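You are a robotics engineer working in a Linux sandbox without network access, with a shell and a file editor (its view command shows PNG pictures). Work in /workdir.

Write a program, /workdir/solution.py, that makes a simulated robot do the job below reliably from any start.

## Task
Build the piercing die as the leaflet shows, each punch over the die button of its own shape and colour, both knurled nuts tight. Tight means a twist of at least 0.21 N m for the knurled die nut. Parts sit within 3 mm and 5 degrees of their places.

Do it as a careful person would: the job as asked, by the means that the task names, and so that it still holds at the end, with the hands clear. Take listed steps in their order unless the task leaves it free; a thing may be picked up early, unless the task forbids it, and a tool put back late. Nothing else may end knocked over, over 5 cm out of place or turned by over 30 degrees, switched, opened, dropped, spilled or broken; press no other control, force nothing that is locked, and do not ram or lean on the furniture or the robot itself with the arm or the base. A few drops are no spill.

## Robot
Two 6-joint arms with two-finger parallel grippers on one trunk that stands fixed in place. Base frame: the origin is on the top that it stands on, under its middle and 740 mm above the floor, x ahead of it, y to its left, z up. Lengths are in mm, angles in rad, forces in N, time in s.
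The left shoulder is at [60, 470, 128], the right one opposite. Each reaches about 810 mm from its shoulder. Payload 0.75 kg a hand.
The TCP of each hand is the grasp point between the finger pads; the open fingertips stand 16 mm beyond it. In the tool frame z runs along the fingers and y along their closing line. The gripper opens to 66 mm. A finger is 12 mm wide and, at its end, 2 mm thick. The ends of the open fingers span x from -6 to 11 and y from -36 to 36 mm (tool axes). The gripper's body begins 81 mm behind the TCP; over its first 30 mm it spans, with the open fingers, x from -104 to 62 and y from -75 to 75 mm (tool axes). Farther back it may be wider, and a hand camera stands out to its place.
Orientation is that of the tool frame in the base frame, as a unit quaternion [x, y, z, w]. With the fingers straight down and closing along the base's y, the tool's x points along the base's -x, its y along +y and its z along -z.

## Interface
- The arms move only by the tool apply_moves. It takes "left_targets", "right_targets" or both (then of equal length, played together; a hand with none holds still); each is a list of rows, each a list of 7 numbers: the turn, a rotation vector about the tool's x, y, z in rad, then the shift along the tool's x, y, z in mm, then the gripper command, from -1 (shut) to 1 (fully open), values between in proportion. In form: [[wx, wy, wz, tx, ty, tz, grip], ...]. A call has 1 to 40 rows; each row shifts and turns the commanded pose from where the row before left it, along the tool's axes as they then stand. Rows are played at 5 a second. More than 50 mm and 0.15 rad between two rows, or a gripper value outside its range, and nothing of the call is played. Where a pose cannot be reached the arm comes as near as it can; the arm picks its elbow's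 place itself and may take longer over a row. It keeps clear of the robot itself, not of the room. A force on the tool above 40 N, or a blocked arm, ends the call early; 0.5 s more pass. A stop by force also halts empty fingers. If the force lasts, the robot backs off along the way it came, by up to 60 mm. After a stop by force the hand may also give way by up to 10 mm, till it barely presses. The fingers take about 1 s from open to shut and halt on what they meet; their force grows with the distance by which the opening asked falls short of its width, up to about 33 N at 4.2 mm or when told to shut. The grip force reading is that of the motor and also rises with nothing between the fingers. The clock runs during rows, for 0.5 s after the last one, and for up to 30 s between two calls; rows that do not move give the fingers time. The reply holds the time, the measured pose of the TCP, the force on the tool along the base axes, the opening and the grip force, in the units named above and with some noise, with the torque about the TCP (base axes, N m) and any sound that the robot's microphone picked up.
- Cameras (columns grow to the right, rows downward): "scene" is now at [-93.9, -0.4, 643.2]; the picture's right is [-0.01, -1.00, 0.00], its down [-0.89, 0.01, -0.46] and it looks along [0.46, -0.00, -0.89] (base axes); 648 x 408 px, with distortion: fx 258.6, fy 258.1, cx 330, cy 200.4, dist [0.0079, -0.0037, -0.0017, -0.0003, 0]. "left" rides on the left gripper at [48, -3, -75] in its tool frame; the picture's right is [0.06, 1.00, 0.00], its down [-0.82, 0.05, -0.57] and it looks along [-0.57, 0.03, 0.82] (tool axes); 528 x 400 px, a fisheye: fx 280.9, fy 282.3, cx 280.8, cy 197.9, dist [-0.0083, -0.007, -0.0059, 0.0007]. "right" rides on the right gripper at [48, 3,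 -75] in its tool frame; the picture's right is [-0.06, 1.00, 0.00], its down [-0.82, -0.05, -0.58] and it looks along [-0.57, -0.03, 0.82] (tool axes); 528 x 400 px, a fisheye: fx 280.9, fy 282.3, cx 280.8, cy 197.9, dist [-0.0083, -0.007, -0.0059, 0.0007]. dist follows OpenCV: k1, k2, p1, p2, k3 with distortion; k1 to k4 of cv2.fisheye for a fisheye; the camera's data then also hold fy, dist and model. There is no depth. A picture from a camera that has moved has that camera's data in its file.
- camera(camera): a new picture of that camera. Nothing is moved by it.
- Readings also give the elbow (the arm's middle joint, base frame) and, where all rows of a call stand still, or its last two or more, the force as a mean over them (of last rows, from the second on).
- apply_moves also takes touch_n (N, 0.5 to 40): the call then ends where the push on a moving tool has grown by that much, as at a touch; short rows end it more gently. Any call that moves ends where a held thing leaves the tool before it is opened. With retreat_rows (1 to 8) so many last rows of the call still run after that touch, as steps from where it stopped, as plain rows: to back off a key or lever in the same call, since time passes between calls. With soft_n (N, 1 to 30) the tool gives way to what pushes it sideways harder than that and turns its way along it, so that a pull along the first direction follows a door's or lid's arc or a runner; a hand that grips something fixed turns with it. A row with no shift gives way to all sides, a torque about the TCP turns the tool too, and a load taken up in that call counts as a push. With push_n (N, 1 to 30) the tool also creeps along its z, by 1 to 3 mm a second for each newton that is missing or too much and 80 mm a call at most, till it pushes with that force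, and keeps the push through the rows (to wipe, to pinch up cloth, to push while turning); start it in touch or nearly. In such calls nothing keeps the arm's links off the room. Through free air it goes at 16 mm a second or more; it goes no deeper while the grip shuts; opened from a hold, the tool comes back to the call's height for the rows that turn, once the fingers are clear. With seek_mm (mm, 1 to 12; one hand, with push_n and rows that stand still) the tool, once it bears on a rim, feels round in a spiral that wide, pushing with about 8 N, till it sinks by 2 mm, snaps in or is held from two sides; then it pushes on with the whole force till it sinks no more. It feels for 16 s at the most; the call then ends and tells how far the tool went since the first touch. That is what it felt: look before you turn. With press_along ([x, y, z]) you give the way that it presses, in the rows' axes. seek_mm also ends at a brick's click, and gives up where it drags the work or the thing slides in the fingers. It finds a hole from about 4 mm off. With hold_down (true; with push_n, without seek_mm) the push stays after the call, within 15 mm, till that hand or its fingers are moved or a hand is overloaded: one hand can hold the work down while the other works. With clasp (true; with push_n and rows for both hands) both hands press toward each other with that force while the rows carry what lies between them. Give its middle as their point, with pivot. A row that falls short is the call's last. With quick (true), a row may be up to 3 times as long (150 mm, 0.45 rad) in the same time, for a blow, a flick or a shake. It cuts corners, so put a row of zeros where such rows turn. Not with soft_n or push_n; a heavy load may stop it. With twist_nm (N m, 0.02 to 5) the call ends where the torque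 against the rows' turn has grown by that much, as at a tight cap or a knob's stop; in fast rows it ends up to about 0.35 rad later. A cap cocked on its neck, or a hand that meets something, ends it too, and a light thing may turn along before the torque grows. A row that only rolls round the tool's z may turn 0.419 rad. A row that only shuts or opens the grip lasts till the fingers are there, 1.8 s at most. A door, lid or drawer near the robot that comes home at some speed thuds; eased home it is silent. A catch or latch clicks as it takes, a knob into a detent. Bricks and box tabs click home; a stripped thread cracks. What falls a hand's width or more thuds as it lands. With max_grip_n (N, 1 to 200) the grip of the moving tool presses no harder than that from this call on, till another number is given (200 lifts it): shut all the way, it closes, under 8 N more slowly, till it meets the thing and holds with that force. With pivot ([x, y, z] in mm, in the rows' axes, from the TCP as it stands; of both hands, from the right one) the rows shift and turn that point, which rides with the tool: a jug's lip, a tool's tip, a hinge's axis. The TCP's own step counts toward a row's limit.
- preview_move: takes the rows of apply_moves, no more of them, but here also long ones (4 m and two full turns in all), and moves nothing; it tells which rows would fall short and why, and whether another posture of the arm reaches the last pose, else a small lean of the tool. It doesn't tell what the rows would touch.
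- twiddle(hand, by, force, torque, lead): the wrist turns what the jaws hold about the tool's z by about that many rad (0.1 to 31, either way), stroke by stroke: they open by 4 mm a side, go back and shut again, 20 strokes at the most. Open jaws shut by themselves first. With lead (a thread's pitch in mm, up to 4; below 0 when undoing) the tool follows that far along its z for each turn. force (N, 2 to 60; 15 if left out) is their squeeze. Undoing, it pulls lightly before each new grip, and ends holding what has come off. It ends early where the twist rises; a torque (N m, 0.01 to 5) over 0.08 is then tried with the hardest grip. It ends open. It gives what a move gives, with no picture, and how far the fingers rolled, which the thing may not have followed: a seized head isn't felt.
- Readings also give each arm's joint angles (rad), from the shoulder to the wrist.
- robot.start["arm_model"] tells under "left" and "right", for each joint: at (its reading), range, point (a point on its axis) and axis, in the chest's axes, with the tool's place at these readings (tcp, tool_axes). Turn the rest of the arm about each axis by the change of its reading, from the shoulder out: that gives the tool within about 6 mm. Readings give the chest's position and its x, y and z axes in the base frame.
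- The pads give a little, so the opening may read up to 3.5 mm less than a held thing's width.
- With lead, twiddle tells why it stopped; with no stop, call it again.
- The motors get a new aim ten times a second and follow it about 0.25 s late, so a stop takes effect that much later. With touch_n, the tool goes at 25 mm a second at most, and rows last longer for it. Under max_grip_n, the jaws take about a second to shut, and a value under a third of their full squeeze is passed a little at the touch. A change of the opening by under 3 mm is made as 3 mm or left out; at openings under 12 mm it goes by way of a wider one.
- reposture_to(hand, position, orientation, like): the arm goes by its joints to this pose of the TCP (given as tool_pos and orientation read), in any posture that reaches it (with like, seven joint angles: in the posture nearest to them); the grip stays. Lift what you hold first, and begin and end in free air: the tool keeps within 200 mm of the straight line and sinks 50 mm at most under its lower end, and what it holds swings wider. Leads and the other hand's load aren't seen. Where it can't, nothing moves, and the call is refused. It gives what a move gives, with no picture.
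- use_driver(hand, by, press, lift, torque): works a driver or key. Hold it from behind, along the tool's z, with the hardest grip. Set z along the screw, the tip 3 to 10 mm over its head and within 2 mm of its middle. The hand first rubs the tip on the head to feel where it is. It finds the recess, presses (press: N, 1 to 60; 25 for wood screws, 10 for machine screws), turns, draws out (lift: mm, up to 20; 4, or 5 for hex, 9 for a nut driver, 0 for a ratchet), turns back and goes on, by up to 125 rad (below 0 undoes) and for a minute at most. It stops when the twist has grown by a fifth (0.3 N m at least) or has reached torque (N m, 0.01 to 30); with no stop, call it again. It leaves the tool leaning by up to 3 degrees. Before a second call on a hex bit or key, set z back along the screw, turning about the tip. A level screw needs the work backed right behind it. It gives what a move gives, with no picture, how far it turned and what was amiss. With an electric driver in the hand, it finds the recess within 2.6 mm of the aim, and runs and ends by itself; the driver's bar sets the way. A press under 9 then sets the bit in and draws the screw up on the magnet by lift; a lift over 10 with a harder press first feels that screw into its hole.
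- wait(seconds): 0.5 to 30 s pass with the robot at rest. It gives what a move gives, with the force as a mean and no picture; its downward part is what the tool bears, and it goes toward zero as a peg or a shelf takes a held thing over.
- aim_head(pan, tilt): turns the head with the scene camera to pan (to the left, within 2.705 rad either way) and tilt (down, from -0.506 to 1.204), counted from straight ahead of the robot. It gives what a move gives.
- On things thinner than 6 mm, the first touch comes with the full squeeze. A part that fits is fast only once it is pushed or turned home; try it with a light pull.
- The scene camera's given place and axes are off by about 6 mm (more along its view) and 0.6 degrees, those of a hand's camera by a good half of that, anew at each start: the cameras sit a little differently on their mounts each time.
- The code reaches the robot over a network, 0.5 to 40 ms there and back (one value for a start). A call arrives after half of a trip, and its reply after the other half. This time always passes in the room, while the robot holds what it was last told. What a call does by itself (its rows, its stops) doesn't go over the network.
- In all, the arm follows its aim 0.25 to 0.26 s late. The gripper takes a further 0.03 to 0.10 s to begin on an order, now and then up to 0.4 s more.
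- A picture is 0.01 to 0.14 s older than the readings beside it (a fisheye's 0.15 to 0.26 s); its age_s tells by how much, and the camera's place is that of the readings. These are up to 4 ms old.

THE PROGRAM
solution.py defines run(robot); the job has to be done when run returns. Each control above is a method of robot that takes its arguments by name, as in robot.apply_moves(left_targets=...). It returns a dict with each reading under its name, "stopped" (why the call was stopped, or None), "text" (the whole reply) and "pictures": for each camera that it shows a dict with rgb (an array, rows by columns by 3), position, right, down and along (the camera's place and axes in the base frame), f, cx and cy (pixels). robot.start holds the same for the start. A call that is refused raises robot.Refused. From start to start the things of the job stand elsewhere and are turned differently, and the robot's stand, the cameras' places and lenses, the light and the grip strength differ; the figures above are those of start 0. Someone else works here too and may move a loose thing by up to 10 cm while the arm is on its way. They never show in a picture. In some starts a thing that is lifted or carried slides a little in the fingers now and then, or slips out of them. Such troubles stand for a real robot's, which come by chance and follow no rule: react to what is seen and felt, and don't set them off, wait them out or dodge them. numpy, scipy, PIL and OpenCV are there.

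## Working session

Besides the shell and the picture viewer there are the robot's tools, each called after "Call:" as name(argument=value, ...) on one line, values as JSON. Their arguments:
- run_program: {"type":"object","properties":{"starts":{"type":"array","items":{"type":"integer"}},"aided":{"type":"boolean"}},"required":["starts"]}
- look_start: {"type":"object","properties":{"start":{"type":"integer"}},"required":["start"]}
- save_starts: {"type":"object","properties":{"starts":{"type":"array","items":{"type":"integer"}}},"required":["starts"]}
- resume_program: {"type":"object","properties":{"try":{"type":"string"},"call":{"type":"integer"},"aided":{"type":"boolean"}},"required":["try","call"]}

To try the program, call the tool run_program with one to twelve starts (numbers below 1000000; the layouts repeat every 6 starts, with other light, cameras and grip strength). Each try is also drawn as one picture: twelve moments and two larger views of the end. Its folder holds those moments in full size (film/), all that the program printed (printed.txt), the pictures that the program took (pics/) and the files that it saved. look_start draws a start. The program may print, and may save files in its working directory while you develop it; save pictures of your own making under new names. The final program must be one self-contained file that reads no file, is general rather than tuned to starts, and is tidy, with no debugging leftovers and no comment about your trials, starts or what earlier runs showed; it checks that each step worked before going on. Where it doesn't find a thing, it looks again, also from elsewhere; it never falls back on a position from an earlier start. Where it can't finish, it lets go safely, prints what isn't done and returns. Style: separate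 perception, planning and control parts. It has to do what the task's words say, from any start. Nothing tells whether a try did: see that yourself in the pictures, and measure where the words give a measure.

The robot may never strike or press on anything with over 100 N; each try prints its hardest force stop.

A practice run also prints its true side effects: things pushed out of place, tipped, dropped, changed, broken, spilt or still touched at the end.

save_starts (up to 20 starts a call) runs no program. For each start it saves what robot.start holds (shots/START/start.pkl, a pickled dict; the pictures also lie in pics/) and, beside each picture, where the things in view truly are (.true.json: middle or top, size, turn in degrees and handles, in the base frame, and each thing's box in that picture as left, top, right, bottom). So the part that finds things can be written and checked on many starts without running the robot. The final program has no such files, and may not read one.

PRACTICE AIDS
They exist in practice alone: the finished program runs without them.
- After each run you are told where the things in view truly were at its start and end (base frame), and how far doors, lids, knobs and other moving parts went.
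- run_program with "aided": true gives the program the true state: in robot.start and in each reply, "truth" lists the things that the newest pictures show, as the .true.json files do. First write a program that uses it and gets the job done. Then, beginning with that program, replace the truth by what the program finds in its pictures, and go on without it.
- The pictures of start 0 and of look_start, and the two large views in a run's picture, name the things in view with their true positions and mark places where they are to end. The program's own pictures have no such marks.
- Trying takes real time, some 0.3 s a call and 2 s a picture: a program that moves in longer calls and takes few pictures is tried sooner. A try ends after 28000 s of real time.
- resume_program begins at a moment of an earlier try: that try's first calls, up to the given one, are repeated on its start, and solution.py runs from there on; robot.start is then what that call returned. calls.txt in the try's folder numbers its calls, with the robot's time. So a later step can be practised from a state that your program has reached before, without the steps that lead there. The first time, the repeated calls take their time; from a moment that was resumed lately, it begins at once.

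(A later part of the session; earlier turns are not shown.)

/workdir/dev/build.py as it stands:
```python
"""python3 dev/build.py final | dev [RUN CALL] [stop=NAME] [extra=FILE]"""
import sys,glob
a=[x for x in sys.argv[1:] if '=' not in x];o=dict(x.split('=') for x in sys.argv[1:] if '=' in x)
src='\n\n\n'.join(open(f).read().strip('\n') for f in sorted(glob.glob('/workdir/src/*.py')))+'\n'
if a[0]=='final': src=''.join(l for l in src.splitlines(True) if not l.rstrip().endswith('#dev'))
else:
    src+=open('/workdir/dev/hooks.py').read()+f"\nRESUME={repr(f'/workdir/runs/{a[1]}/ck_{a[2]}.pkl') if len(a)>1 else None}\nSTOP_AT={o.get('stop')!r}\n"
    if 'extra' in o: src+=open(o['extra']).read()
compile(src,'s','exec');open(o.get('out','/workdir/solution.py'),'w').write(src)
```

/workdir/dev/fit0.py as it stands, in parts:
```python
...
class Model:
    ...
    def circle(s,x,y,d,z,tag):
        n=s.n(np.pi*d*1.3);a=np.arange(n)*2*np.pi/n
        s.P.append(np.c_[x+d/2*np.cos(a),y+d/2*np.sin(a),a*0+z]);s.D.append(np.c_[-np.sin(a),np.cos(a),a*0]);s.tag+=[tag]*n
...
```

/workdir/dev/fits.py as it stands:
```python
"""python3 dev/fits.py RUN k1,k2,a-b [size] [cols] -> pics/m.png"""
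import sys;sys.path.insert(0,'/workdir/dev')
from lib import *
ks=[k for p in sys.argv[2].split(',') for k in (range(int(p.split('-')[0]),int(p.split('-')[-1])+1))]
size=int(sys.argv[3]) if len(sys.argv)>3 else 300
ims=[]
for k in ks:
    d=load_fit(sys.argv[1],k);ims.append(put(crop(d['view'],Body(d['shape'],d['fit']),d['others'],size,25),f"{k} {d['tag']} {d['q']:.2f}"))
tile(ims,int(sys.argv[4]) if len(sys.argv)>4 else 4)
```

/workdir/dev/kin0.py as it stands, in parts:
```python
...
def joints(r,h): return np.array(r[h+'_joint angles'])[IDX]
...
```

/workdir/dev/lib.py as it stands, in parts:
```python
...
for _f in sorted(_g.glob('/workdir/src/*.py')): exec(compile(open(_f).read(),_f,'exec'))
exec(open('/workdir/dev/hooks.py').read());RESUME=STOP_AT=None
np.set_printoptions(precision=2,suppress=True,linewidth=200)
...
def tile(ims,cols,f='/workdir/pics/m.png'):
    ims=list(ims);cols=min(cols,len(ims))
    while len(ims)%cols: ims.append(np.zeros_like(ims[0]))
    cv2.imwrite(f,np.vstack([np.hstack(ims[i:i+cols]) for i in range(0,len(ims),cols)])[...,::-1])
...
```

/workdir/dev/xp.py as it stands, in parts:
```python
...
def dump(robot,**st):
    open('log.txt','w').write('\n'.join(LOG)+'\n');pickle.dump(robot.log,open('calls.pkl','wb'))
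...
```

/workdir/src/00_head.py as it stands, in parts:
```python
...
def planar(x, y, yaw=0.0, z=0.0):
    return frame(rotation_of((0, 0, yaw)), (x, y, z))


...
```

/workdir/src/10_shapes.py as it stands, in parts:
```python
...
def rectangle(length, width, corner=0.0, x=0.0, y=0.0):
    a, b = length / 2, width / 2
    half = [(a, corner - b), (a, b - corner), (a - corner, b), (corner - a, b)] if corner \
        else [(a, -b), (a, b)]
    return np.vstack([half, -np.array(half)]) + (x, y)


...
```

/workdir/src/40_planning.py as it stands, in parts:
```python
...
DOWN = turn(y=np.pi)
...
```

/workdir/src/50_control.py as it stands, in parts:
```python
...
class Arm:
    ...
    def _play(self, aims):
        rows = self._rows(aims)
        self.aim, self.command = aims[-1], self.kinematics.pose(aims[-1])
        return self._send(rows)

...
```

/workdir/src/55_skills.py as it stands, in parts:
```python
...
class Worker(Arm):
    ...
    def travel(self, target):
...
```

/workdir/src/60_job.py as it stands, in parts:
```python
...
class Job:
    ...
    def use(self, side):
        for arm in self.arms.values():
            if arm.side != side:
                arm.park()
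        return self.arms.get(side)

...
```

```bash
cd /workdir && cat > dev/lg.py <<'E'
"""python3 dev/lg.py RUN [from] [to] [all] : compact log"""
import sys,re
run=sys.argv[1];a=int(sys.argv[2]) if len(sys.argv)>2 else 0;b=int(sys.argv[3]) if len(sys.argv)>3 else 10**9;full=len(sys.argv)>4
n=0
for l in open(f'/workdir/runs/{run}/log.txt'):
    m=re.match(r'(\d+) ',l)
    if m:n=int(m[1])
    elif not l.startswith('<run') and 'Error' not in l: continue
    if not a<=n<=b: continue
    if not full and re.search(r' fit#\d+ (die|free|held) .*?(0\.[5-9]\d*|1\.0) \d+ \[',l): continue
    l=re.sub(r'-0\. ','0 ',l);l=re.sub(r'(\d)\.(?=[ \]])',r'\1',l);l=re.sub(r'\s+',' ',l).replace('[ ','[').replace(' ]',']').replace("'stops so far: 0', ",'').replace('-0]','0]')
    print(l[:260])
E
python3 dev/lg.py 016_start0
```

```text
32 pins [104.25 28.66] 
61 pins [233.62 48.56] 
61 CHECKPOINT pillar robot 83s real 82s 
61 costs [[0.0, 0.0], [5.0, 4.7]] 
61 leg pillar right final 0.0 [69.3 -297 104 0 0 90.1] 
65 fit#15 pillar 0.84 130 [2.3 -6.1 -0.9 0.1 0 0] 
65 leg pillar right final 0.0 [71.5 -303.2 104 0 0 90.1] 
67 fit#16 pillar 0.85 130 [0.1 -0.1 -0.6 0.1 0 0] 
69 fit#17 pillar 0.81 132 [-0.3 0.2 0.2 0 -0.1 0] 
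73 fit#18 pillar 0.85 134 [-0.1 -0.5 0.5 -0.1 0 0] 
77 grasp [-0.12 -0.04 0.27] [0 -0.1 -0.2] lead [-3 -7 -1 16 -1 -10] F [1 4 -1] 
79 gap 14.9 
90 enter [-0.11 0.14 2.16] [-0.3 0 0] lead [-3 -4 3 13 2 -3] F [-1 0 2] 
91 enter [-0.41 -1.68 -2.14] [-0.9 0.2 0] lead [-3 3 -2 13 4 -3] F [0 -2 3] 
92 enter [-0.42 -1.7 -2.23] [-0.9 0.2 0] lead [-3 0 -2 13 5 -3] F [-2 -11 -1] 
93 glide -4.0 [-0.22 -0.51 13.74] [-0.5 0.2 -0.1] lead [-2 -1 10 11 -13 -3] F [0 4 6] 
94 glide -4.0 [0.51 -0.16 8.34] [-0.2 -0.1 -0.1] lead [-3 -2 7 15 -10 -5] F [1 5 4] 
95 glide -4.0 [0.38 0.23 4.63] [-0.3 -0.1 0] lead [-4 1 5 18 -8 -5] F [0 3 6] 
96 glide -4.0 [0.8 1.62 2.93] [0 -0.1 -0.1] lead [-4 1 19 18 -18 -5] F [2 10 16] 
97 glide -4.0 [0.62 1.35 3.04] [0 0 -0.2] lead [-3 7 18 17 2 -5] F [0 5 9] 
98 glide 0.0 [0.22 1.14 2.93] [0 0.1 0.1] lead [-2 10 17 16 4 -11] F [3 15 16] 
99 glide 4.0 [-0.02 0.66 2.91] [0 0.2 0.1] lead [-5 3 21 13 -9 -5] F [2 11 15] 
100 glide 8 [-0.09 0.64 2.69] [0.1 0.2 0] lead [-5 12 22 14 -7 -8] F [2 8 16] 
100 down [-0.09 0.64 0.19] [0.1 0.2 0] lead [-5 12 22 14 -7 -8] F [2 8 16] 
105 fit#28 seated pillar 0.84 138 [0 -0.1 0.8 0.1 -0.1 0] 
105 TRUTH die pillar [140.0, -35.0, 55.0] [4.0, 105.0] 75.0 0 
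105 CHECKPOINT pillar robot 140s real 139s 
105 leg pillar right final 4.7 [67.9 -262 105.6 15.7 -15.7 89.1] 
108 fit#29 pillar 0.89 124 [2.3 -8.5 0.2 0 0 0] 
108 leg pillar right final 4.7 [70.2 -270.6 105.6 15.7 -15.7 89.1] 
110 fit#30 pillar 0.91 124 [0.2 0.2 0.1 0 0 0] 
112 fit#31 pillar 0.91 124 [-0.4 0.2 0.5 0 0 0] 
116 fit#32 pillar 0.91 124 [0 -0.1 0.8 0 0 0] 
120 grasp [1.72 -0.21 -0.05] [-0.4 -0.1 -0.3] lead [-4 12 2 19 1 -16] F [2 -1 9] 
122 gap 15.1 
139 enter [-1.05 0.38 0.08] [-0.6 -0.2 0] lead [-3 -9 8 1 -6 6] F [-1 -1 5] 
140 enter [-1.07 0.39 0.17] [-0.6 -0.1 -0.2] lead [-3 2 8 1 -6 2] F [-2 -5 7] 
141 enter [-1.1 0.43 0.18] [-0.6 -0.1 -0.3] lead [-3 2 8 1 -6 0] F [0 -4 6] 
142 enter [-1.08 0.5 0.13] [-0.2 0 -0.3] lead [-5 3 36 13 -8 -10] F [1 16 16] 
143 rubbed 1.5 
143 enter [-0.64 -2.02 -0.61] [-0.4 0.1 -0.2] lead [-2 7 15 7 -3 -3] F [-1 -6 8] 
144 rubbed 2.5 
144 enter [-0.45 -2.75 -0.95] [-0.5 0.1 0] lead [-2 6 19 9 -9 -1] F [-4 -27 1] 
145 rubbed 3.5 
145 enter [-0.76 -3.03 -1.82] [-0.5 0.2 0.1] lead [-2 8 13 6 -5 2] F [-3 -25 1] 
146 rubbed 4.5 
146 enter [-0.2 -1.54 -2.56] [-0.2 0 0.1] lead [-2 9 10 8 2 2] F [-2 -14 5] 
147 glide -4.0 [0.22 3.62 17.97] [0.8 -0.1 0] lead [-2 14 17 6 -1 4] F [3 23 21] 
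148 glide 0.0 [0.24 2.38 17.9] [0.7 -0.2 0.3] lead [-2 20 17 7 3 -5] F [2 20 20] 
149 glide 4.0 [0.07 0.7 17.4] [0.4 -0.2 0.2] lead [-3 12 4 8 16 4] F [1 6 12] 
150 glide 8 [-0.07 -0.07 17.29] [0.2 -0.1 0.1] lead [-3 22 10 9 15 2] F [2 10 17] 
150 down [-0.07 -0.07 14.79] [0.2 -0.1 0.1] lead [-3 22 10 9 15 2] F [2 10 17] 
155 fit#42 seated pillar 0.13 138 [-0.1 0.1 0.3 -0.2 0 0] 
155 CHECKPOINT round button robot 214s real 214s 
155 leg round button right final 0.4 [136.8 -201.7 29 0 0 33.8] 
159 examine round button [(0.82, 0.9), (0.81, 0.9), (0.81, 0.9)] 
159 fit#43 round button 0.82 160 [-0.2 -3.5 -0.6 0 0 -0.8] 
161 fit#44 round button 0.73 159 [-0.3 -0.4 -0.1 0 0 0] 
165 fit#45 round button 0.7 159 [-0.4 0.6 0.2 0 -0.1 0.7] 
169 grasp [0.28 0.33 0.53] [0.2 0 0.2] lead [4 -21 3 6 4 -3] F [2 14 -5] 
171 gap 23.1 
181 enter [-0.29 0.29 1.28] [0.4 0.5 0.1] lead [1 -2 3 13 -1 0] F [-1 -1 2] 
182 enter [-0.16 -0.34 -1.79] [0.1 0.6 0.1] lead [1 6 1 13 1 0] F [0 8 8] 
183 enter [-0.16 -0.34 -1.79] [0.1 0.6 0.1] lead [1 5 1 13 1 0] F [2 8 9] 
184 enter [-0.26 -0.4 -1.85] [0 0.2 0.3] lead [2 15 9 7 2 5] F [0 2 10] 
185 rubbed 1.5 
185 enter [-0.41 -0.27 -4.32] [0 -0.1 -0.4] lead [-1 7 5 13 8 -12] F [0 2 6] 
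186 glide -4.0 [0.04 0.08 7.72] [0 -0.1 0.4] lead [-1 11 4 13 -7 -4] F [-2 -7 8] 
187 glide 0.0 [0.19 0 7.13] [-0.1 -0.1 0.3] lead [-1 14 4 13 -10 4] F [-2 -6 12] 
188 glide 4.0 [0.19 -0.01 7.05] [-0.1 -0.1 0.3] lead [0 8 11 13 -1 1] F [2 12 10] 
189 glide 8.0 [0.32 0 5.81] [0 -0.1 0] lead [0 16 11 14 5 -3] F [2 15 14] 
190 glide 12 [0.02 -0.04 3.73] [0.2 -0.1 0.3] lead [0 26 8 12 12 3] F [1 6 14] 
191 glide -4.0 [-0.05 0.06 2.7] [0.4 -0.1 0.1] lead [0 9 5 12 -2 0] F [1 3 9] 
192 glide -4.0 [-0.05 0.06 2.7] [0.4 -0.1 0.1] lead [0 11 5 12 -5 0] F [-1 5 10] 
193 glide 0.0 [-0.05 0.06 2.7] [0.4 -0.1 0.1] lead [0 13 5 12 -7 0] F [0 8 12] 
194 glide 4.0 [-0.05 0.06 2.7] [0.4 -0.1 0.1] lead [0 18 2 11 11 -1] F [1 7 9] 
195 glide 8.0 [-0.05 0.06 2.7] [0.4 -0.1 0.1] lead [0 26 6 12 11 0] F [0 3 13] 
196 glide 12 [-0.04 0.11 2.25] [0.3 -0.1 0.2] lead [0 32 10 12 10 2] F [-2 -9 13] 
196 down [-0.04 0.11 -0.25] [0.3 -0.1 0.2] lead [0 32 10 12 10 2] F [-2 -9 13] 
206 glide -4.0 [-0.64 -1.05 10.61] [-0.7 -0.2 -0.2] lead [1 3 -8 12 -1 -1] F [-2 -17 -1] 
207 glide -4.0 [0.65 -1.06 5.05] [-0.3 -0.6 -0.1] lead [1 3 0 13 -4 -9] F [1 7 6] 
208 glide -4.0 [0.64 0.17 2.52] [-0.1 -0.6 0.1] lead [0 7 1 18 -6 -8] F [2 5 8] 
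209 glide -4.0 [0.67 0.36 2.47] [-0.1 -0.6 0.1] lead [0 11 0 19 -4 -8] F [2 9 14] 
210 glide 0.0 [0.61 0.36 2.4] [-0.1 -0.5 0.1] lead [1 14 0 19 -4 -6] F [0 -8 9] 
211 glide 4 [0.58 0.32 2.42] [0 -0.3 0.1] lead [-1 13 9 20 -3 -6] F [2 9 11] 
212 home 10 [0.57 0.34 1.43] [0 -0.3 0.1] lead [-1 25 14 21 -3 -5] F [2 9 20] 
213 home 15 [0.64 0.22 1.42] [0 -0.2 0.1] lead [0 35 18 20 -3 -4] F [2 17 27] 
214 home 20 [0.54 0.19 1.46] [0 0.1 0.1] lead [2 45 22 15 -3 0] F [-1 3 28] 
215 lost aim ['stops so far: 1, the hardest at 40 N', 'stopped in row 4 (right hand): the force on the tool passed its limit at 40 N (the readings are from after the stop); the commanded pose is now the measured one'] 
216 rebase ['stops so far: 1, the hardest at 40 N'] [-0.1 0 -0.1 0.1 0 0] 
216 home 24 [0.54 0.09 1.46] [0.1 0.1 0.1] lead [0 0 0 0 0 0] F [-1 -1 8] 
217 home 28 [0.42 0.08 1.66] [0.1 0.3 0.1] lead [4 62 28 10 -2 3] F [1 3 40] 
221 fit#55 seated round button 0.73 128 [0.3 0 0 -0.4 0.3 0] 
221 CHECKPOINT diamond button robot 296s real 299s 
221 leg diamond button right final 0.8 [204.3 -88 29 0 0 156] 
225 examine diamond button [(0.74, 0.0), (0.73, 0.0), (0.75, 0.0)] 
225 fit#56 diamond button 0.75 155 [-0.1 -2.1 0.2 0 0 1.5] 
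227 fit#57 diamond button 0.69 154 [0.5 0.4 1.5 -0.1 -0.1 -0.5] 
231 fit#58 diamond button 0.6 154 [-1.2 0 0 0 0 -0.9] 
235 grasp [0.09 -0.16 -0.54] [0 0.6 -0.3] lead [-1 -2 -2 0 -3 -2] F [0 0 5] 
237 gap 23.3 
244 SLID [0.88 -0.1 -0.7] [-0.05 3.61 -0.27] 
246 enter [0.11 1.18 2.18] [-2.5 0.4 -0.1] lead [-1 -7 -4 -3 -3 1] F [-1 -1 4] 
247 enter [0.05 1.26 0.02] [-2.5 0.4 -0.1] lead [-1 4 -7 -3 2 1] F [-4 -19 4] 
248 enter [0.05 1.26 0.02] [-2.5 0.4 -0.1] lead [-1 2 -7 -3 2 1] F [-3 -22 2] 
249 enter [-0.11 1.14 -0.33] [-0.3 0.1 0] lead [0 -1 19 0 -11 -3] F [2 19 18] 
250 rubbed 1.5 
250 enter [-0.04 1.54 -0.51] [0.2 0 -0.1] lead [0 1 7 -1 2 -3] F [3 18 14] 
251 rubbed 2.5 
251 enter [-0.14 -1.44 -5.34] [-0.5 0.1 -0.3] lead [0 -3 -1 0 2 -8] F [-1 -6 3] 
252 glide -4.0 [0.12 0.01 5.65] [-0.2 0 0.1] lead [0 0 6 1 -15 -6] F [1 12 17] 
253 glide -4.0 [0.06 -0.05 5.34] [0.2 0 0.1] lead [0 5 9 1 -21 3] F [1 12 19] 
254 glide 0.0 [0.07 0.01 5.23] [0.2 0 0.1] lead [0 5 8 1 -19 4] F [1 9 18] 
255 glide 4.0 [0.07 -0.04 5.29] [0.3 -0.1 0.1] lead [0 8 -2 0 4 0] F [0 -4 9] 
256 glide 8.0 [0.07 -0.11 5.28] [0.3 -0.1 0.1] lead [0 17 2 1 4 0] F [3 17 19] 
257 glide 12 [0.07 -0.04 5.29] [0.3 -0.1 0.1] lead [0 25 6 1 5 0] F [1 1 16] 
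257 down [0.07 -0.04 2.79] [0.3 -0.1 0.1] lead [0 25 6 1 5 0] F [1 1 16] 
267 glide -4.0 [-0.59 -0.01 15.73] [0.1 -0.6 0.3] lead [-2 0 -17 -1 6 -3] F [-1 -12 2] 
268 glide -4.0 [0.9 -0.89 9.32] [0 -1 -0.2] lead [-2 -4 0 2 -2 -3] F [1 5 7] 
269 glide -4.0 [0.95 0.03 5.57] [0 -0.9 -0.1] lead [-1 -2 0 6 -2 -7] F [1 6 7] 
270 glide -4.0 [0.71 1.05 4.64] [0.4 -0.8 0.1] lead [-1 -2 11 5 -11 -4] F [3 13 15] 
271 glide 0.0 [0.62 0.53 4.23] [0.3 -0.7 0.1] lead [0 6 9 6 7 -3] F [4 24 16] 
272 glide 4 [0.59 0.6 4.23] [0.4 -0.3 0.1] lead [0 10 -2 6 13 -3] F [0 -7 7] 
273 home 10 [0.57 0.54 3.26] [0.4 -0.3 0.1] lead [0 22 5 7 13 -3] F [2 2 15] 
274 home 15 [0.57 0.54 3.26] [0.4 -0.3 0.1] lead [0 33 9 7 13 -3] F [0 -8 16] 
275 home 20 [0.54 0.47 3.27] [0.4 -0.1 0] lead [1 43 14 4 13 -2] F [1 -8 19] 
276 home 24 [0.44 0.44 3.01] [0.3 0 0] lead [1 51 18 4 14 -2] F [2 2 24] 
277 home 28 [0.63 0.54 2.74] [0.4 -0.1 0] lead [1 60 22 5 14 -2] F [0 -3 24] 
281 fit#68 seated diamond button 0.63 126 [-0.1 -0.9 1.7 0.6 0.1 -1] 
281 CHECKPOINT cross button robot 374s real 382s 
281 leg cross button right final 1.7 [172.5 -302.2 30 7.8 -7.9 89.1] 
285 examine cross button [(0.75, 0.66), (0.68, 0.68), (0.74, 0.66)] 
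285 fit#69 cross button 0.75 147 [-0.1 -4.1 -0.2 0 0 -3.1] 
285 leg cross button right final 1.7 [172.4 -306.3 30 7.5 -8 86] 
287 fit#70 cross button 0.74 147 [0.3 0.2 -0.6 0 0 0] 
289 fit#71 cross button 0.76 146 [0.2 -1.4 1.5 -0.1 0 -0.6] 
293 fit#72 cross button 0.72 145 [-0.3 0 1.4 -0.1 0 -0.1] 
297 grasp [0.42 -0.1 0.43] [-0.3 0.1 0.1] lead [-7 -18 -1 4 -6 -6] F [7 9 -6] 
299 gap 23.1 
304 SLID [0.6 0.04 1.94] [-0.03 -1.67 0.01] 
316 enter [-0.4 2.74 17.37] [1.1 1.2 -0.1] lead [7 10 -3 0 0 5] F [0 -9 9] 
317 enter [0.15 5.12 16.11] [1.6 1 -0.2] lead [6 38 -3 1 12 2] F [1 -7 18] 
318 enter [0.23 4.87 15.19] [1.5 1.1 -0.4] lead [6 37 -3 1 12 0] F [2 -2 19] 
319 enter [-0.74 1.15 15.01] [0.5 0.8 -0.6] lead [2 19 9 -10 14 -1] F [2 9 16] 
320 rubbed 1.5 
320 enter [-0.72 -0.37 14.46] [0.1 0.6 -0.6] lead [1 15 6 -5 8 -5] F [0 4 15] 
321 rubbed 2.5 
321 enter [-0.33 0.63 13.93] [0.4 0.5 -0.4] lead [1 16 3 -4 15 -1] F [1 7 13] 
322 rubbed 3.5 
322 enter [-1.09 -0.66 12.58] [0 0.5 -0.5] lead [0 14 4 -4 8 -3] F [-2 -16 8] 
323 rubbed 4.5 
323 enter [-1.56 1.45 9.87] [0.4 0.3 -0.2] lead [-2 11 5 -2 18 0] F [1 21 15] 
323 SETBACK the cross button does not go in 
327 fit#81 free cross button 0.44 139 [0.1 -0.9 2 -0.1 -0.1 0] 
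327 Traceback (most recent call last): 
<run_path>.Setback: the cross button does not go in 
<run_path>.Setback: the cross button has slipped 
327 END robot 446s real 467s 
```

View /workdir/runs/016_start0/film.png

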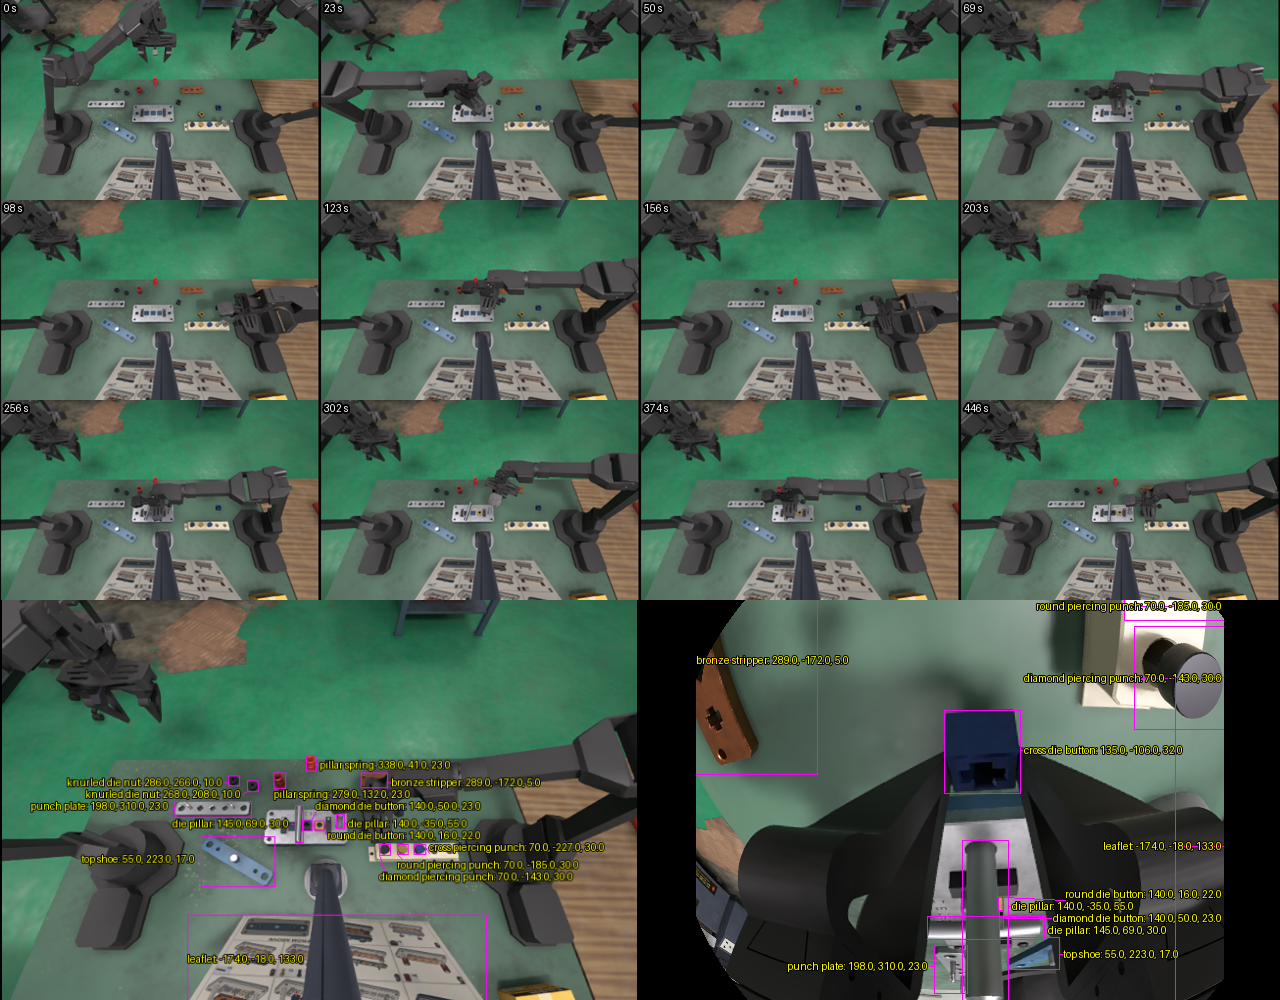

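```bash
cd /workdir && python3 dev/lg.py 016_start0 120 140 all; python3 dev/fits.py 016_start0 32-34,38-42 320; python3 dev/lg.py 016_start2 | grep -v 'glide\|fit#' 
```

```text
120 grasp [1.72 -0.21 -0.05] [-0.4 -0.1 -0.3] lead [-4 12 2 19 1 -16] F [2 -1 9] 
122 gap 15.1 
123 fit#33 free pillar 0.64 158 [-0.8 -0.3 0.4 0.2 1.1 0] 
123 fit#34 held pillar 0.52 159 [-0.7 0 0 -0.1 0.6 -0.4] 
127 fit#35 free pillar 0.79 157 [-0.7 0.3 0.6 1.4 1.1 0] 
127 fit#36 held pillar 0.68 159 [-0.7 0.4 0 0.5 0.8 -0.5] 
127 fit#37 die 0.92 160 [-0.1 -0.1 -0.6 -0.1 0 0] 
129 fit#38 free pillar 0.8 158 [-0.7 -0.7 0.4 0 1.2 0] 
129 fit#39 held pillar 0.71 158 [-0.7 -0.4 -0.1 -0.3 0.6 -0.5] 
129 fit#40 die 0.92 206 [0.2 0.2 0 0 0 0] 
139 enter [-1.05 0.38 0.08] [-0.6 -0.2 0] lead [-3 -9 8 1 -6 6] F [-1 -1 5] 
140 enter [-1.07 0.39 0.17] [-0.6 -0.1 -0.2] lead [-3 2 8 1 -6 2] F [-2 -5 7] 
32 pins [110.88 21.7] 
61 pins [226.45 52.9] 
61 CHECKPOINT pillar robot 80s real 78s 
61 costs [[0.0, 0.0], [2.7, 2.5]] 
61 leg pillar left final 0.0 [238.3 313.4 104 0 0 -59.5] 
77 grasp [0.55 -0.62 -0.64] [-0.1 0.1 0] lead [2 11 1 0 3 0] F [-1 2 7] 
79 gap 15.1 
89 SLID [-0.01 -0.1 2.7] [-0.12 -0.44 0] 
97 enter [0.01 -0.94 2.44] [0.1 0.1 0.2] lead [0 2 1 9 -2 -7] F [0 3 0] 
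98 enter [-0.63 0.75 -3.33] [0.9 0.3 0] lead [-1 5 0 8 -2 -5] F [1 3 2] 
105 down [0.18 -0.21 -0.75] [0 0 0] lead [-3 18 12 5 1 -3] F [3 -13 21] 
110 TRUTH die pillar [160.0, 85.0, 55.0] [4.0, 105.0] -107.0 0 
110 CHECKPOINT pillar robot 140s real 137s 
110 leg pillar left final 2.4 [234.2 355.9 105.6 -5.1 -19.6 -29.2] 
113 leg pillar left final 2.4 [233.4 351.9 105.6 -5.1 -19.6 -29.2] 
125 grasp [0.58 -0.42 0.48] [0 0.1 0.2] lead [-2 -3 -1 1 7 -7] F [9 -8 -1] 
127 gap 15.1 
139 SLID [1.25 0.09 1.87] [0.01 1.26 -0.01] 
141 SLID [3.03 -0.07 5.46] [-0.14 -2.06 0.05] 
151 enter [0 -1.69 -0.42] [-2.3 -0.5 -0.5] lead [-3 -38 -4 13 -3 -7] F [3 -24 1] 
152 enter [0.06 -1.55 -1.43] [-2.3 -0.6 -0.6] lead [-4 2 -9 14 2 -7] F [1 -6 6] 
153 enter [0.06 -1.55 -1.43] [-2.3 -0.6 -0.6] lead [-4 0 -9 14 2 -7] F [0 4 1] 
154 enter [-0.76 6.95 -9.24] [1 0 0] lead [-7 14 -14 9 15 -7] F [-3 18 -2] 
161 down [0.6 -0.12 0.63] [0.1 -0.1 -0.1] lead [-6 16 20 7 4 -6] F [-1 3 12] 
166 CHECKPOINT round button robot 204s real 206s 
166 leg round button left final 0.8 [170.2 132.2 29 0 0 -91.5] 
170 examine round button [(0.83, 0.93), (0.83, 0.93), (0.82, 0.93)] 
179 grasp [-0.27 0.14 0.3] [-0.1 0 0] lead [-2 -29 0 11 -2 -11] F [4 -9 -7] 
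181 gap 23.0 
198 enter [-1.14 -0.22 1.82] [-0.1 0.9 0.1] lead [-4 -1 -1 12 -6 -9] F [-2 9 2] 
199 enter [-0.82 -0.86 1.61] [-0.3 0.8 0.1] lead [-3 11 -2 13 -2 -9] F [-1 6 8] 
200 enter [-0.82 -0.86 1.61] [-0.3 0.8 0.1] lead [-3 11 -2 13 -2 -9] F [0 5 9] 
201 enter [-0.37 1.38 -0.92] [0.1 0.5 -0.1] lead [-2 8 6 4 4 0] F [1 -6 8] 
202 rubbed 1.5 
202 enter [-0.33 1.29 -2.25] [0.1 0.2 -0.3] lead [-5 7 5 10 2 -1] F [1 -13 12] 
207 down [0.01 0.23 6.35] [0 0.2 0] lead [-5 22 16 9 0 -6] F [1 -11 19] 
225 home 10 [0.76 -1.92 4.2] [-0.6 0.2 0.3] lead [-3 23 20 5 11 -2] F [2 -15 18] 
226 home 15 [0.71 -1.85 4.09] [-0.6 -0.1 0.3] lead [-5 33 22 10 13 -6] F [3 -14 21] 
227 home 20 [0.71 -1.84 4.01] [-0.6 -0.1 0.3] lead [-5 42 27 10 13 -6] F [3 -17 25] 
228 home 24 [0.61 -1.84 2.79] [-0.8 -0.1 0.3] lead [-5 50 26 10 20 -6] F [4 -18 28] 
229 home 28 [0.63 -1.94 2.42] [-0.8 -0.1 0.3] lead [-5 58 31 10 19 -6] F [4 -19 30] 
233 CHECKPOINT diamond button robot 283s real 288s 
233 leg diamond button left final 0.1 [187.3 191.5 29 0 0 18.5] 
237 examine diamond button [(0.77, 0.0), (0.78, 0.0), (0.3, 0.0)] 
247 grasp [0.22 -1.1 0.71] [-0.4 -0.1 0.3] lead [-4 -21 -1 11 4 -5] F [5 -14 -4] 
249 gap 23.2 
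266 enter [0.37 0.11 0.14] [-0.2 0.9 -0.1] lead [-2 -2 -3 13 7 -9] F [2 -6 3] 
267 enter [0.35 0.68 -0.8] [0 0.9 -0.1] lead [-2 6 -3 13 7 -9] F [1 -2 6] 
268 enter [0.35 0.68 -0.8] [0 0.9 -0.1] lead [-2 6 -3 13 7 -9] F [2 -2 6] 
269 enter [0.5 0.77 -1.07] [0.2 0 0.2] lead [-5 11 10 8 0 -8] F [0 -1 8] 
270 rubbed 1.5 
270 enter [0.35 0.74 -2.61] [0.1 0 -0.3] lead [-6 7 3 8 6 1] F [-1 1 5] 
275 down [-0.18 -0.2 5.09] [-0.2 -0.1 0.1] lead [-7 25 12 8 7 -7] F [-1 -7 15] 
288 home 10 [-0.05 1.14 6.23] [0.1 0 0] lead [-5 23 7 9 3 -4] F [-4 13 10] 
289 home 15 [-0.13 1.14 6.14] [0.2 0 0] lead [-5 32 11 9 3 -4] F [-1 -4 19] 
290 home 20 [0.16 1.24 4.25] [0.2 0 0.1] lead [-5 39 14 8 6 -4] F [-4 7 18] 
291 home 24 [0.16 1.22 1.76] [0.3 0.1 0.1] lead [-5 44 20 8 4 -4] F [1 -10 25] 
292 lost aim ['stops so far: 1, the hardest at 40 N', 'stopped in row 3 (left hand): the force on the tool passed its limit at 40 N (the readings are from after the stop); the commanded pose is now the measured one'] 
293 rebase ['stops so far: 1, the hardest at 40 N'] [-0.1 0 0.1 0 0 0] 
293 home 28 [0.35 1.18 1.46] [0.3 0.1 0.1] lead [0 -1 0 0 0 0] F [0 2 8] 
297 CHECKPOINT cross button robot 362s real 375s 
297 leg cross button left final 1.5 [18.6 316.8 29 0 0 -147.7] 
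301 examine cross button [(0.81, 0.75), (0.8, 0.75), (0.8, 0.77)] 
306 lost aim ["left hand out of reach, approached as far as the arm can: row 3 (row 3: the arm would meet the robot's body; short by 4.0 mm and 0.0 rad)", 'stops so far: 1, the hardest at 40 N'] 
307 rebase ['stops so far: 1, the hardest at 40 N'] [0 0.1 0.1 0 0 0] 
307 SETBACK the left arm was stopped: out of reach 
313 confirms stripper 0.98 0.94 
313 confirms punch plate 0.88 0.88 
313 confirms top shoe 0.87 0.92 
313 confirms round punch 0.81 0.43 
313 confirms diamond punch 0.85 0.6 
313 confirms cross punch 0.8 1.0 
313 confirms cross button 0.85 0.91 
313 confirms spring 0.92 0.87 
313 confirms nut 0.87 0.66 
313 confirms spring 0.84 0.83 
313 confirms nut 0.76 0.73 
313 missing [] 
313 CHECKPOINT cross button robot 390s real 397s 
313 leg cross button left final 1.5 [22.9 315.8 30 10.8 -5.8 123.5] 
324 lost aim ["left hand out of reach, approached as far as the arm can: row 1 (row 1: the arm would meet the robot's body; short by 7.0 mm and 0.017 rad)", 'stops so far: 1, the hardest at 40 N'] 
325 rebase ['stops so far: 1, the hardest at 40 N'] [0.2 0.1 0.1 0 0 0] 
325 SETBACK the left arm was stopped: out of reach 
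330 lost aim ['stops so far: 1, the hardest at 40 N'] 
331 rebase ['stops so far: 1, the hardest at 40 N'] [0.1 0.2 0.1 0 0 -0.3] 
331 Traceback (most recent call last): 
<run_path>.Setback: the left arm was stopped: out of reach 
<run_path>.Setback: the left arm was stopped: out of reach 
331 END robot 425s real 423s 
```

View /workdir/pics/m.png

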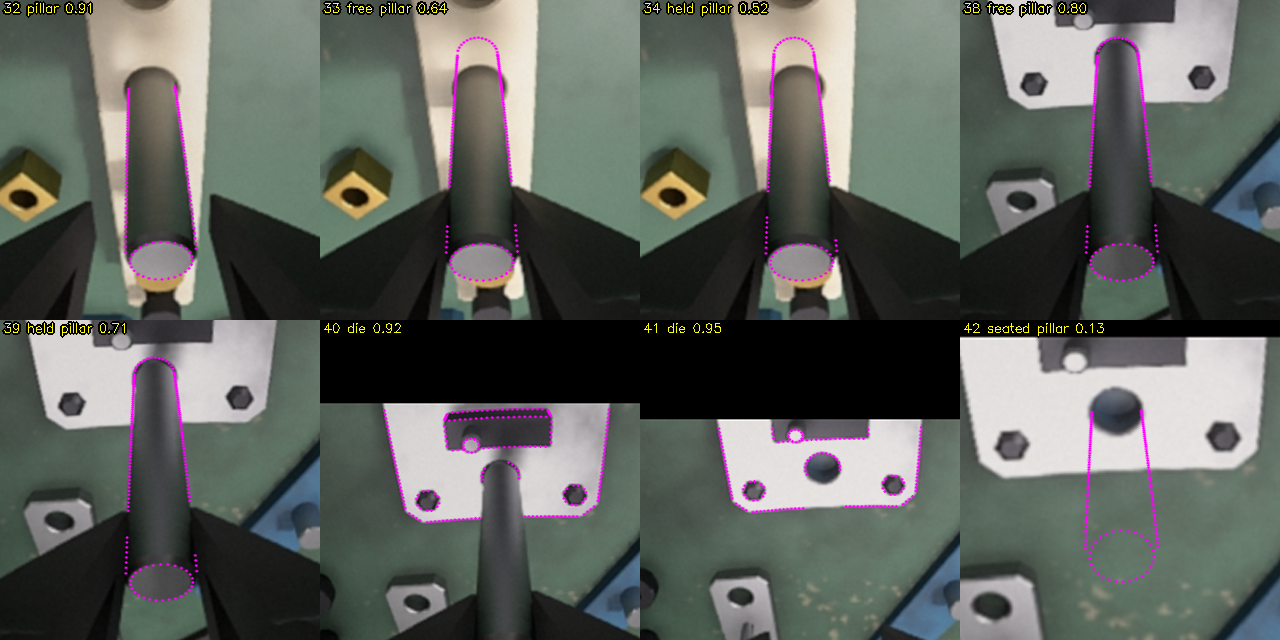

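```bash
cd /workdir && grep -h 'SLID\|free\|held' runs/016_start0/log.txt | grep -v pillar | cut -c1-90 | sed 's/-0\. / 0 /g;s/  */ /g' | head -30; python3 dev/fits.py 016_start0 58,59,61,64,72,73,75,78 320
```

```text
172 fit#46 free round button 0.72 144 [-0.5 0.2 0.2 0.9 -1.2 0 ]
172 fit#47 held round button 0.68 144 [-0.5 0.1 0 0.3 -0.4 0 ]
176 fit#48 free round button 0.68 158 [-0.2 -0.7 1.2 1.6 0. 0.1]
176 fit#49 held round button 0.58 158 [-0.1 -0.6 0. 0.1 0 0.1]
178 fit#51 free round button 0.61 144 [-0.4 -0.4 0.5 1.6 0.1 0. ]
178 fit#52 held round button 0.56 144 [-0.4 -0.4 0. 0.4 0. 0 ]
238 fit#59 free diamond button 0.6 153 [ 0.6 -0.6 0.7 0.7 1.5 0.1]
238 fit#60 held diamond button 0.59 138 [ 0.7 -0.6 0 0.1 0.2 0.2]
242 fit#61 free diamond button 0.55 153 [-0.1 -1.2 1.2 2.3 0.1 0.2]
242 fit#62 held diamond button 0.55 139 [-0.4 -0.5 0 0.1 0 0.1]
244 fit#64 free diamond button 0.59 153 [-0.2 -2.1 1.4 -1.9 0. 0.4]
244 SLID [ 0.88 -0.1 -0.7 ] [-0.05 3.61 -0.27]
244 fit#65 held diamond button 0.55 149 [-0.3 -0.5 0 0.3 0. 0.2]
300 fit#73 free cross button 0.6 133 [-0.1 -0.1 -0.2 -0.1 0 0 ]
300 fit#74 held cross button 0.59 136 [-0.1 -0.2 -0.1 -0.1 0 0 ]
304 fit#75 free cross button 0.71 122 [-0.1 -0.2 -2.2 1.6 0 0 ]
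304 SLID [0.6 0.04 1.94] [-0.03 -1.67 0.01]
304 fit#76 held cross button 0.71 122 [ 0 -0.2 0 0. 0. 0 ]
306 fit#78 free cross button 0.66 120 [-0.1 -0.2 -0.2 -0.3 0. -0.1]
306 fit#79 held cross button 0.65 121 [-0.1 -0.3 0 -0.1 0. -0.1]
327 fit#81 free cross button 0.44 139 [ 0.1 -0.9 2. -0.1 -0.1 0. ]
 arm.set_down(self.planner(arm.load).resting_place(arm.side, arm.load.pose, invert(arm.
```

View /workdir/pics/m.png

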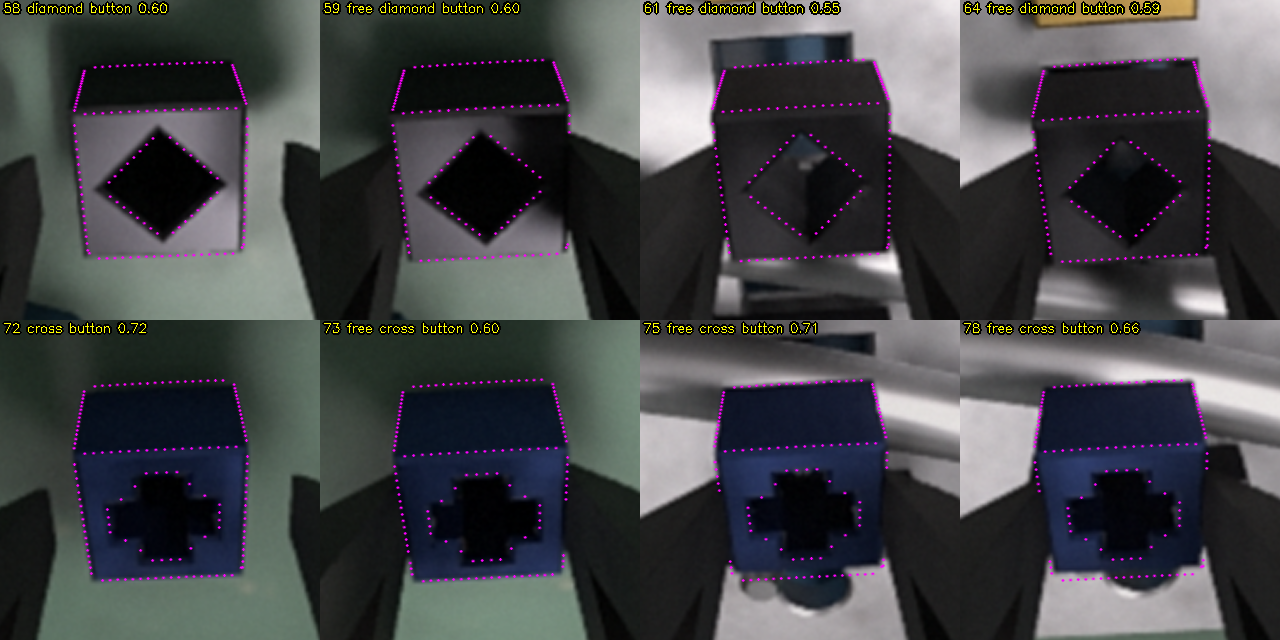

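```bash
cd /workdir && cat > dev/x_creep.py <<'E'
def _run(robot):
    job=Job(robot);out=[]
    for side in ('left','right'):
        a=job.arms[side];job.use(side)
        a.travel(planar(200,100*a.sign,-a.sign*1.2,160)@DOWN)
        rows=[]
        for rep,(step,n) in enumerate(((1,14),(-1,22),(1,22),(-2,12),(2,12))):
            for k in range(n):
                d=step*1e-3*np.array([.7,2.5,1.2,.9,.9,.9])
                a._play([a.aim+d]);rows.append((a.aim.copy(),a.joints.copy()))
        out.append(rows)
    _pk.dump(out,open('creep.pkl','wb'))
E
python3 dev/build.py dev extra=dev/x_creep.py
```

```text
(no output)
```

Call:
run_program(starts=[0,2])

```text
start 0: the program ran to its end; ended at 137 s after 172 calls; force stops 0; side effects: none; picture: runs/017_start0/film.png
truly, at the start (base frame, mm): die pillar middle [70.0, -305.0, 56.0], turned 90.0 degrees; die pillar middle [70.0, -267.0, 56.0], turned 90.0 degrees; round die button middle [134.0, -205.0, 10.0], turned 123.0 degrees; diamond die button middle [208.0, -89.0, 10.0], turned 66.0 degrees; cross die button middle [173.0, -305.0, 10.0], turned 85.0 degrees; bronze stripper middle [289.0, -172.0, 5.0], turned 91.0 degrees; pillar spring middle [338.0, 41.0, 23.0], turned 91.0 degrees; pillar spring middle [279.0, 132.0, 23.0], turned 81.0 degrees; punch plate middle [198.0, 310.0, 23.0], turned 90.0 degrees; round piercing punch middle [70.0, -185.0, 30.0], turned 90.0 degrees; diamond piercing punch middle [70.0, -143.0, 30.0], turned 90.0 degrees; cross piercing punch middle [70.0, -227.0, 30.0], turned 90.0 degrees; top shoe middle [55.0, 223.0, 17.0], turned 61.0 degrees; knurled die nut middle [268.0, 208.0, 10.0], turned -95.0 degrees; knurled die nut middle [286.0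, 266.0, 10.0], turned -121.0 degrees
truly, at the end (base frame, mm): die pillar middle [70.0, -305.0, 56.0], turned 90.0 degrees; die pillar middle [70.0, -267.0, 56.0], turned 90.0 degrees; round die button middle [134.0, -205.0, 10.0], turned 123.0 degrees; diamond die button middle [208.0, -89.0, 10.0], turned 66.0 degrees; cross die button middle [173.0, -305.0, 10.0], turned 85.0 degrees; bronze stripper middle [289.0, -172.0, 5.0], turned 91.0 degrees; pillar spring middle [338.0, 41.0, 23.0], turned 91.0 degrees; pillar spring middle [279.0, 132.0, 23.0], turned 81.0 degrees; punch plate middle [198.0, 310.0, 23.0], turned 90.0 degrees; round piercing punch middle [70.0, -185.0, 30.0], turned 90.0 degrees; diamond piercing punch middle [70.0, -143.0, 30.0], turned 90.0 degrees; cross piercing punch middle [70.0, -227.0, 30.0], turned 90.0 degrees; top shoe middle [55.0, 223.0, 17.0], turned 61.0 degrees; knurled die nut middle [268.0, 208.0, 10.0], turned -95.0 degrees; knurled die nut middle [286.0, 266.0, 10.0], turned -121.0 degrees; leaflet middle [-174.0, -18.0, 133.0], turned 88.0 degrees
END 172 95s

start 2: the program ran to its end; ended at 134 s after 172 calls; force stops 0; side effects: none; picture: runs/017_start2/film.png
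truly, at the start (base frame, mm): die pillar middle [230.0, 355.0, 56.0], turned -90.0 degrees; die pillar middle [230.0, 317.0, 56.0], turned -90.0 degrees; round die button middle [163.0, 139.0, 10.0], turned -96.0 degrees; diamond die button middle [177.0, 193.0, 10.0], turned -79.0 degrees; cross die button middle [18.0, 322.0, 10.0], turned -57.0 degrees; bronze stripper middle [75.0, 268.0, 5.0], turned -95.0 degrees; pillar spring middle [69.0, 114.0, 23.0], turned -97.0 degrees; pillar spring middle [18.0, 115.0, 23.0], turned -87.0 degrees; punch plate middle [126.0, -244.0, 23.0], turned -78.0 degrees; round piercing punch middle [230.0, 235.0, 30.0], turned -90.0 degrees; diamond piercing punch middle [230.0, 193.0, 30.0], turned -90.0 degrees; cross piercing punch middle [230.0, 277.0, 30.0], turned -90.0 degrees; top shoe middle [277.0, -192.0, 17.0], turned -112.0 degrees; knurled die nut middle [-20.0, -106.0, 10.0], turned 52.0 degrees; knurled die nut middle [48.0, -305.0, 10.0], turned 84.0 degrees; leaflet middle [485.0, 66.0, 133.0], turned -96.0 degrees
truly, at the end (base frame, mm): die pillar middle [230.0, 355.0, 56.0], turned -90.0 degrees; die pillar middle [230.0, 317.0, 56.0], turned -90.0 degrees; round die button middle [163.0, 139.0, 10.0], turned -96.0 degrees; diamond die button middle [177.0, 193.0, 10.0], turned -79.0 degrees; cross die button middle [18.0, 322.0, 10.0], turned -57.0 degrees; bronze stripper middle [75.0, 268.0, 5.0], turned -95.0 degrees; pillar spring middle [69.0, 114.0, 23.0], turned -97.0 degrees; pillar spring middle [18.0, 115.0, 23.0], turned -87.0 degrees; punch plate middle [126.0, -244.0, 23.0], turned -78.0 degrees; round piercing punch middle [230.0, 235.0, 30.0], turned -90.0 degrees; diamond piercing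 punch middle [230.0, 193.0, 30.0], turned -90.0 degrees; cross piercing punch middle [230.0, 277.0, 30.0], turned -90.0 degrees; top shoe middle [277.0, -192.0, 17.0], turned -112.0 degrees; knurled die nut middle [-20.0, -106.0, 10.0], turned 52.0 degrees; knurled die nut middle [48.0, -305.0, 10.0], turned 84.0 degrees; leaflet middle [485.0, 66.0, 133.0], turned -96.0 degrees
END 172 94s
```

```bash
cd /workdir && cat > dev/p_creep.py <<'E'
import sys;sys.path.insert(0,'/workdir/dev')
from lib import *
ims=[]
for run in sys.argv[1:]:
  for rows in pickle.load(open(f'runs/{run}/creep.pkl','rb')):
    A=np.array([r[0] for r in rows])*1e3;J=np.array([r[1] for r in rows])*1e3
    for j in range(6):
        im=np.full((210,210,3),255,np.uint8);x=A[:,j]-(A[:,j].min()+A[:,j].max())/2;y=J[:,j]-(J[:,j].min()+J[:,j].max())/2;s=95/np.abs(x).max()
        P=np.c_[105+x*s,105-y*s]
        cv2.polylines(im,[np.int32(P*16)],False,(150,150,255),1,cv2.LINE_AA,4)
        for p in P: cv2.circle(im,tuple(np.int32(p*16)),24,(200,0,0),-1,cv2.LINE_AA,4)
        cv2.rectangle(im,(0,0),(209,209),(0,0,0));cv2.putText(im,f'j{j} span {2*np.abs(x).max():.0f}',(3,12),0,.42,(0,0,0),1);ims.append(im)
tile(ims,6)
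E
python3 dev/p_creep.py 017_start0 017_start2
```

```text
(no output)
```

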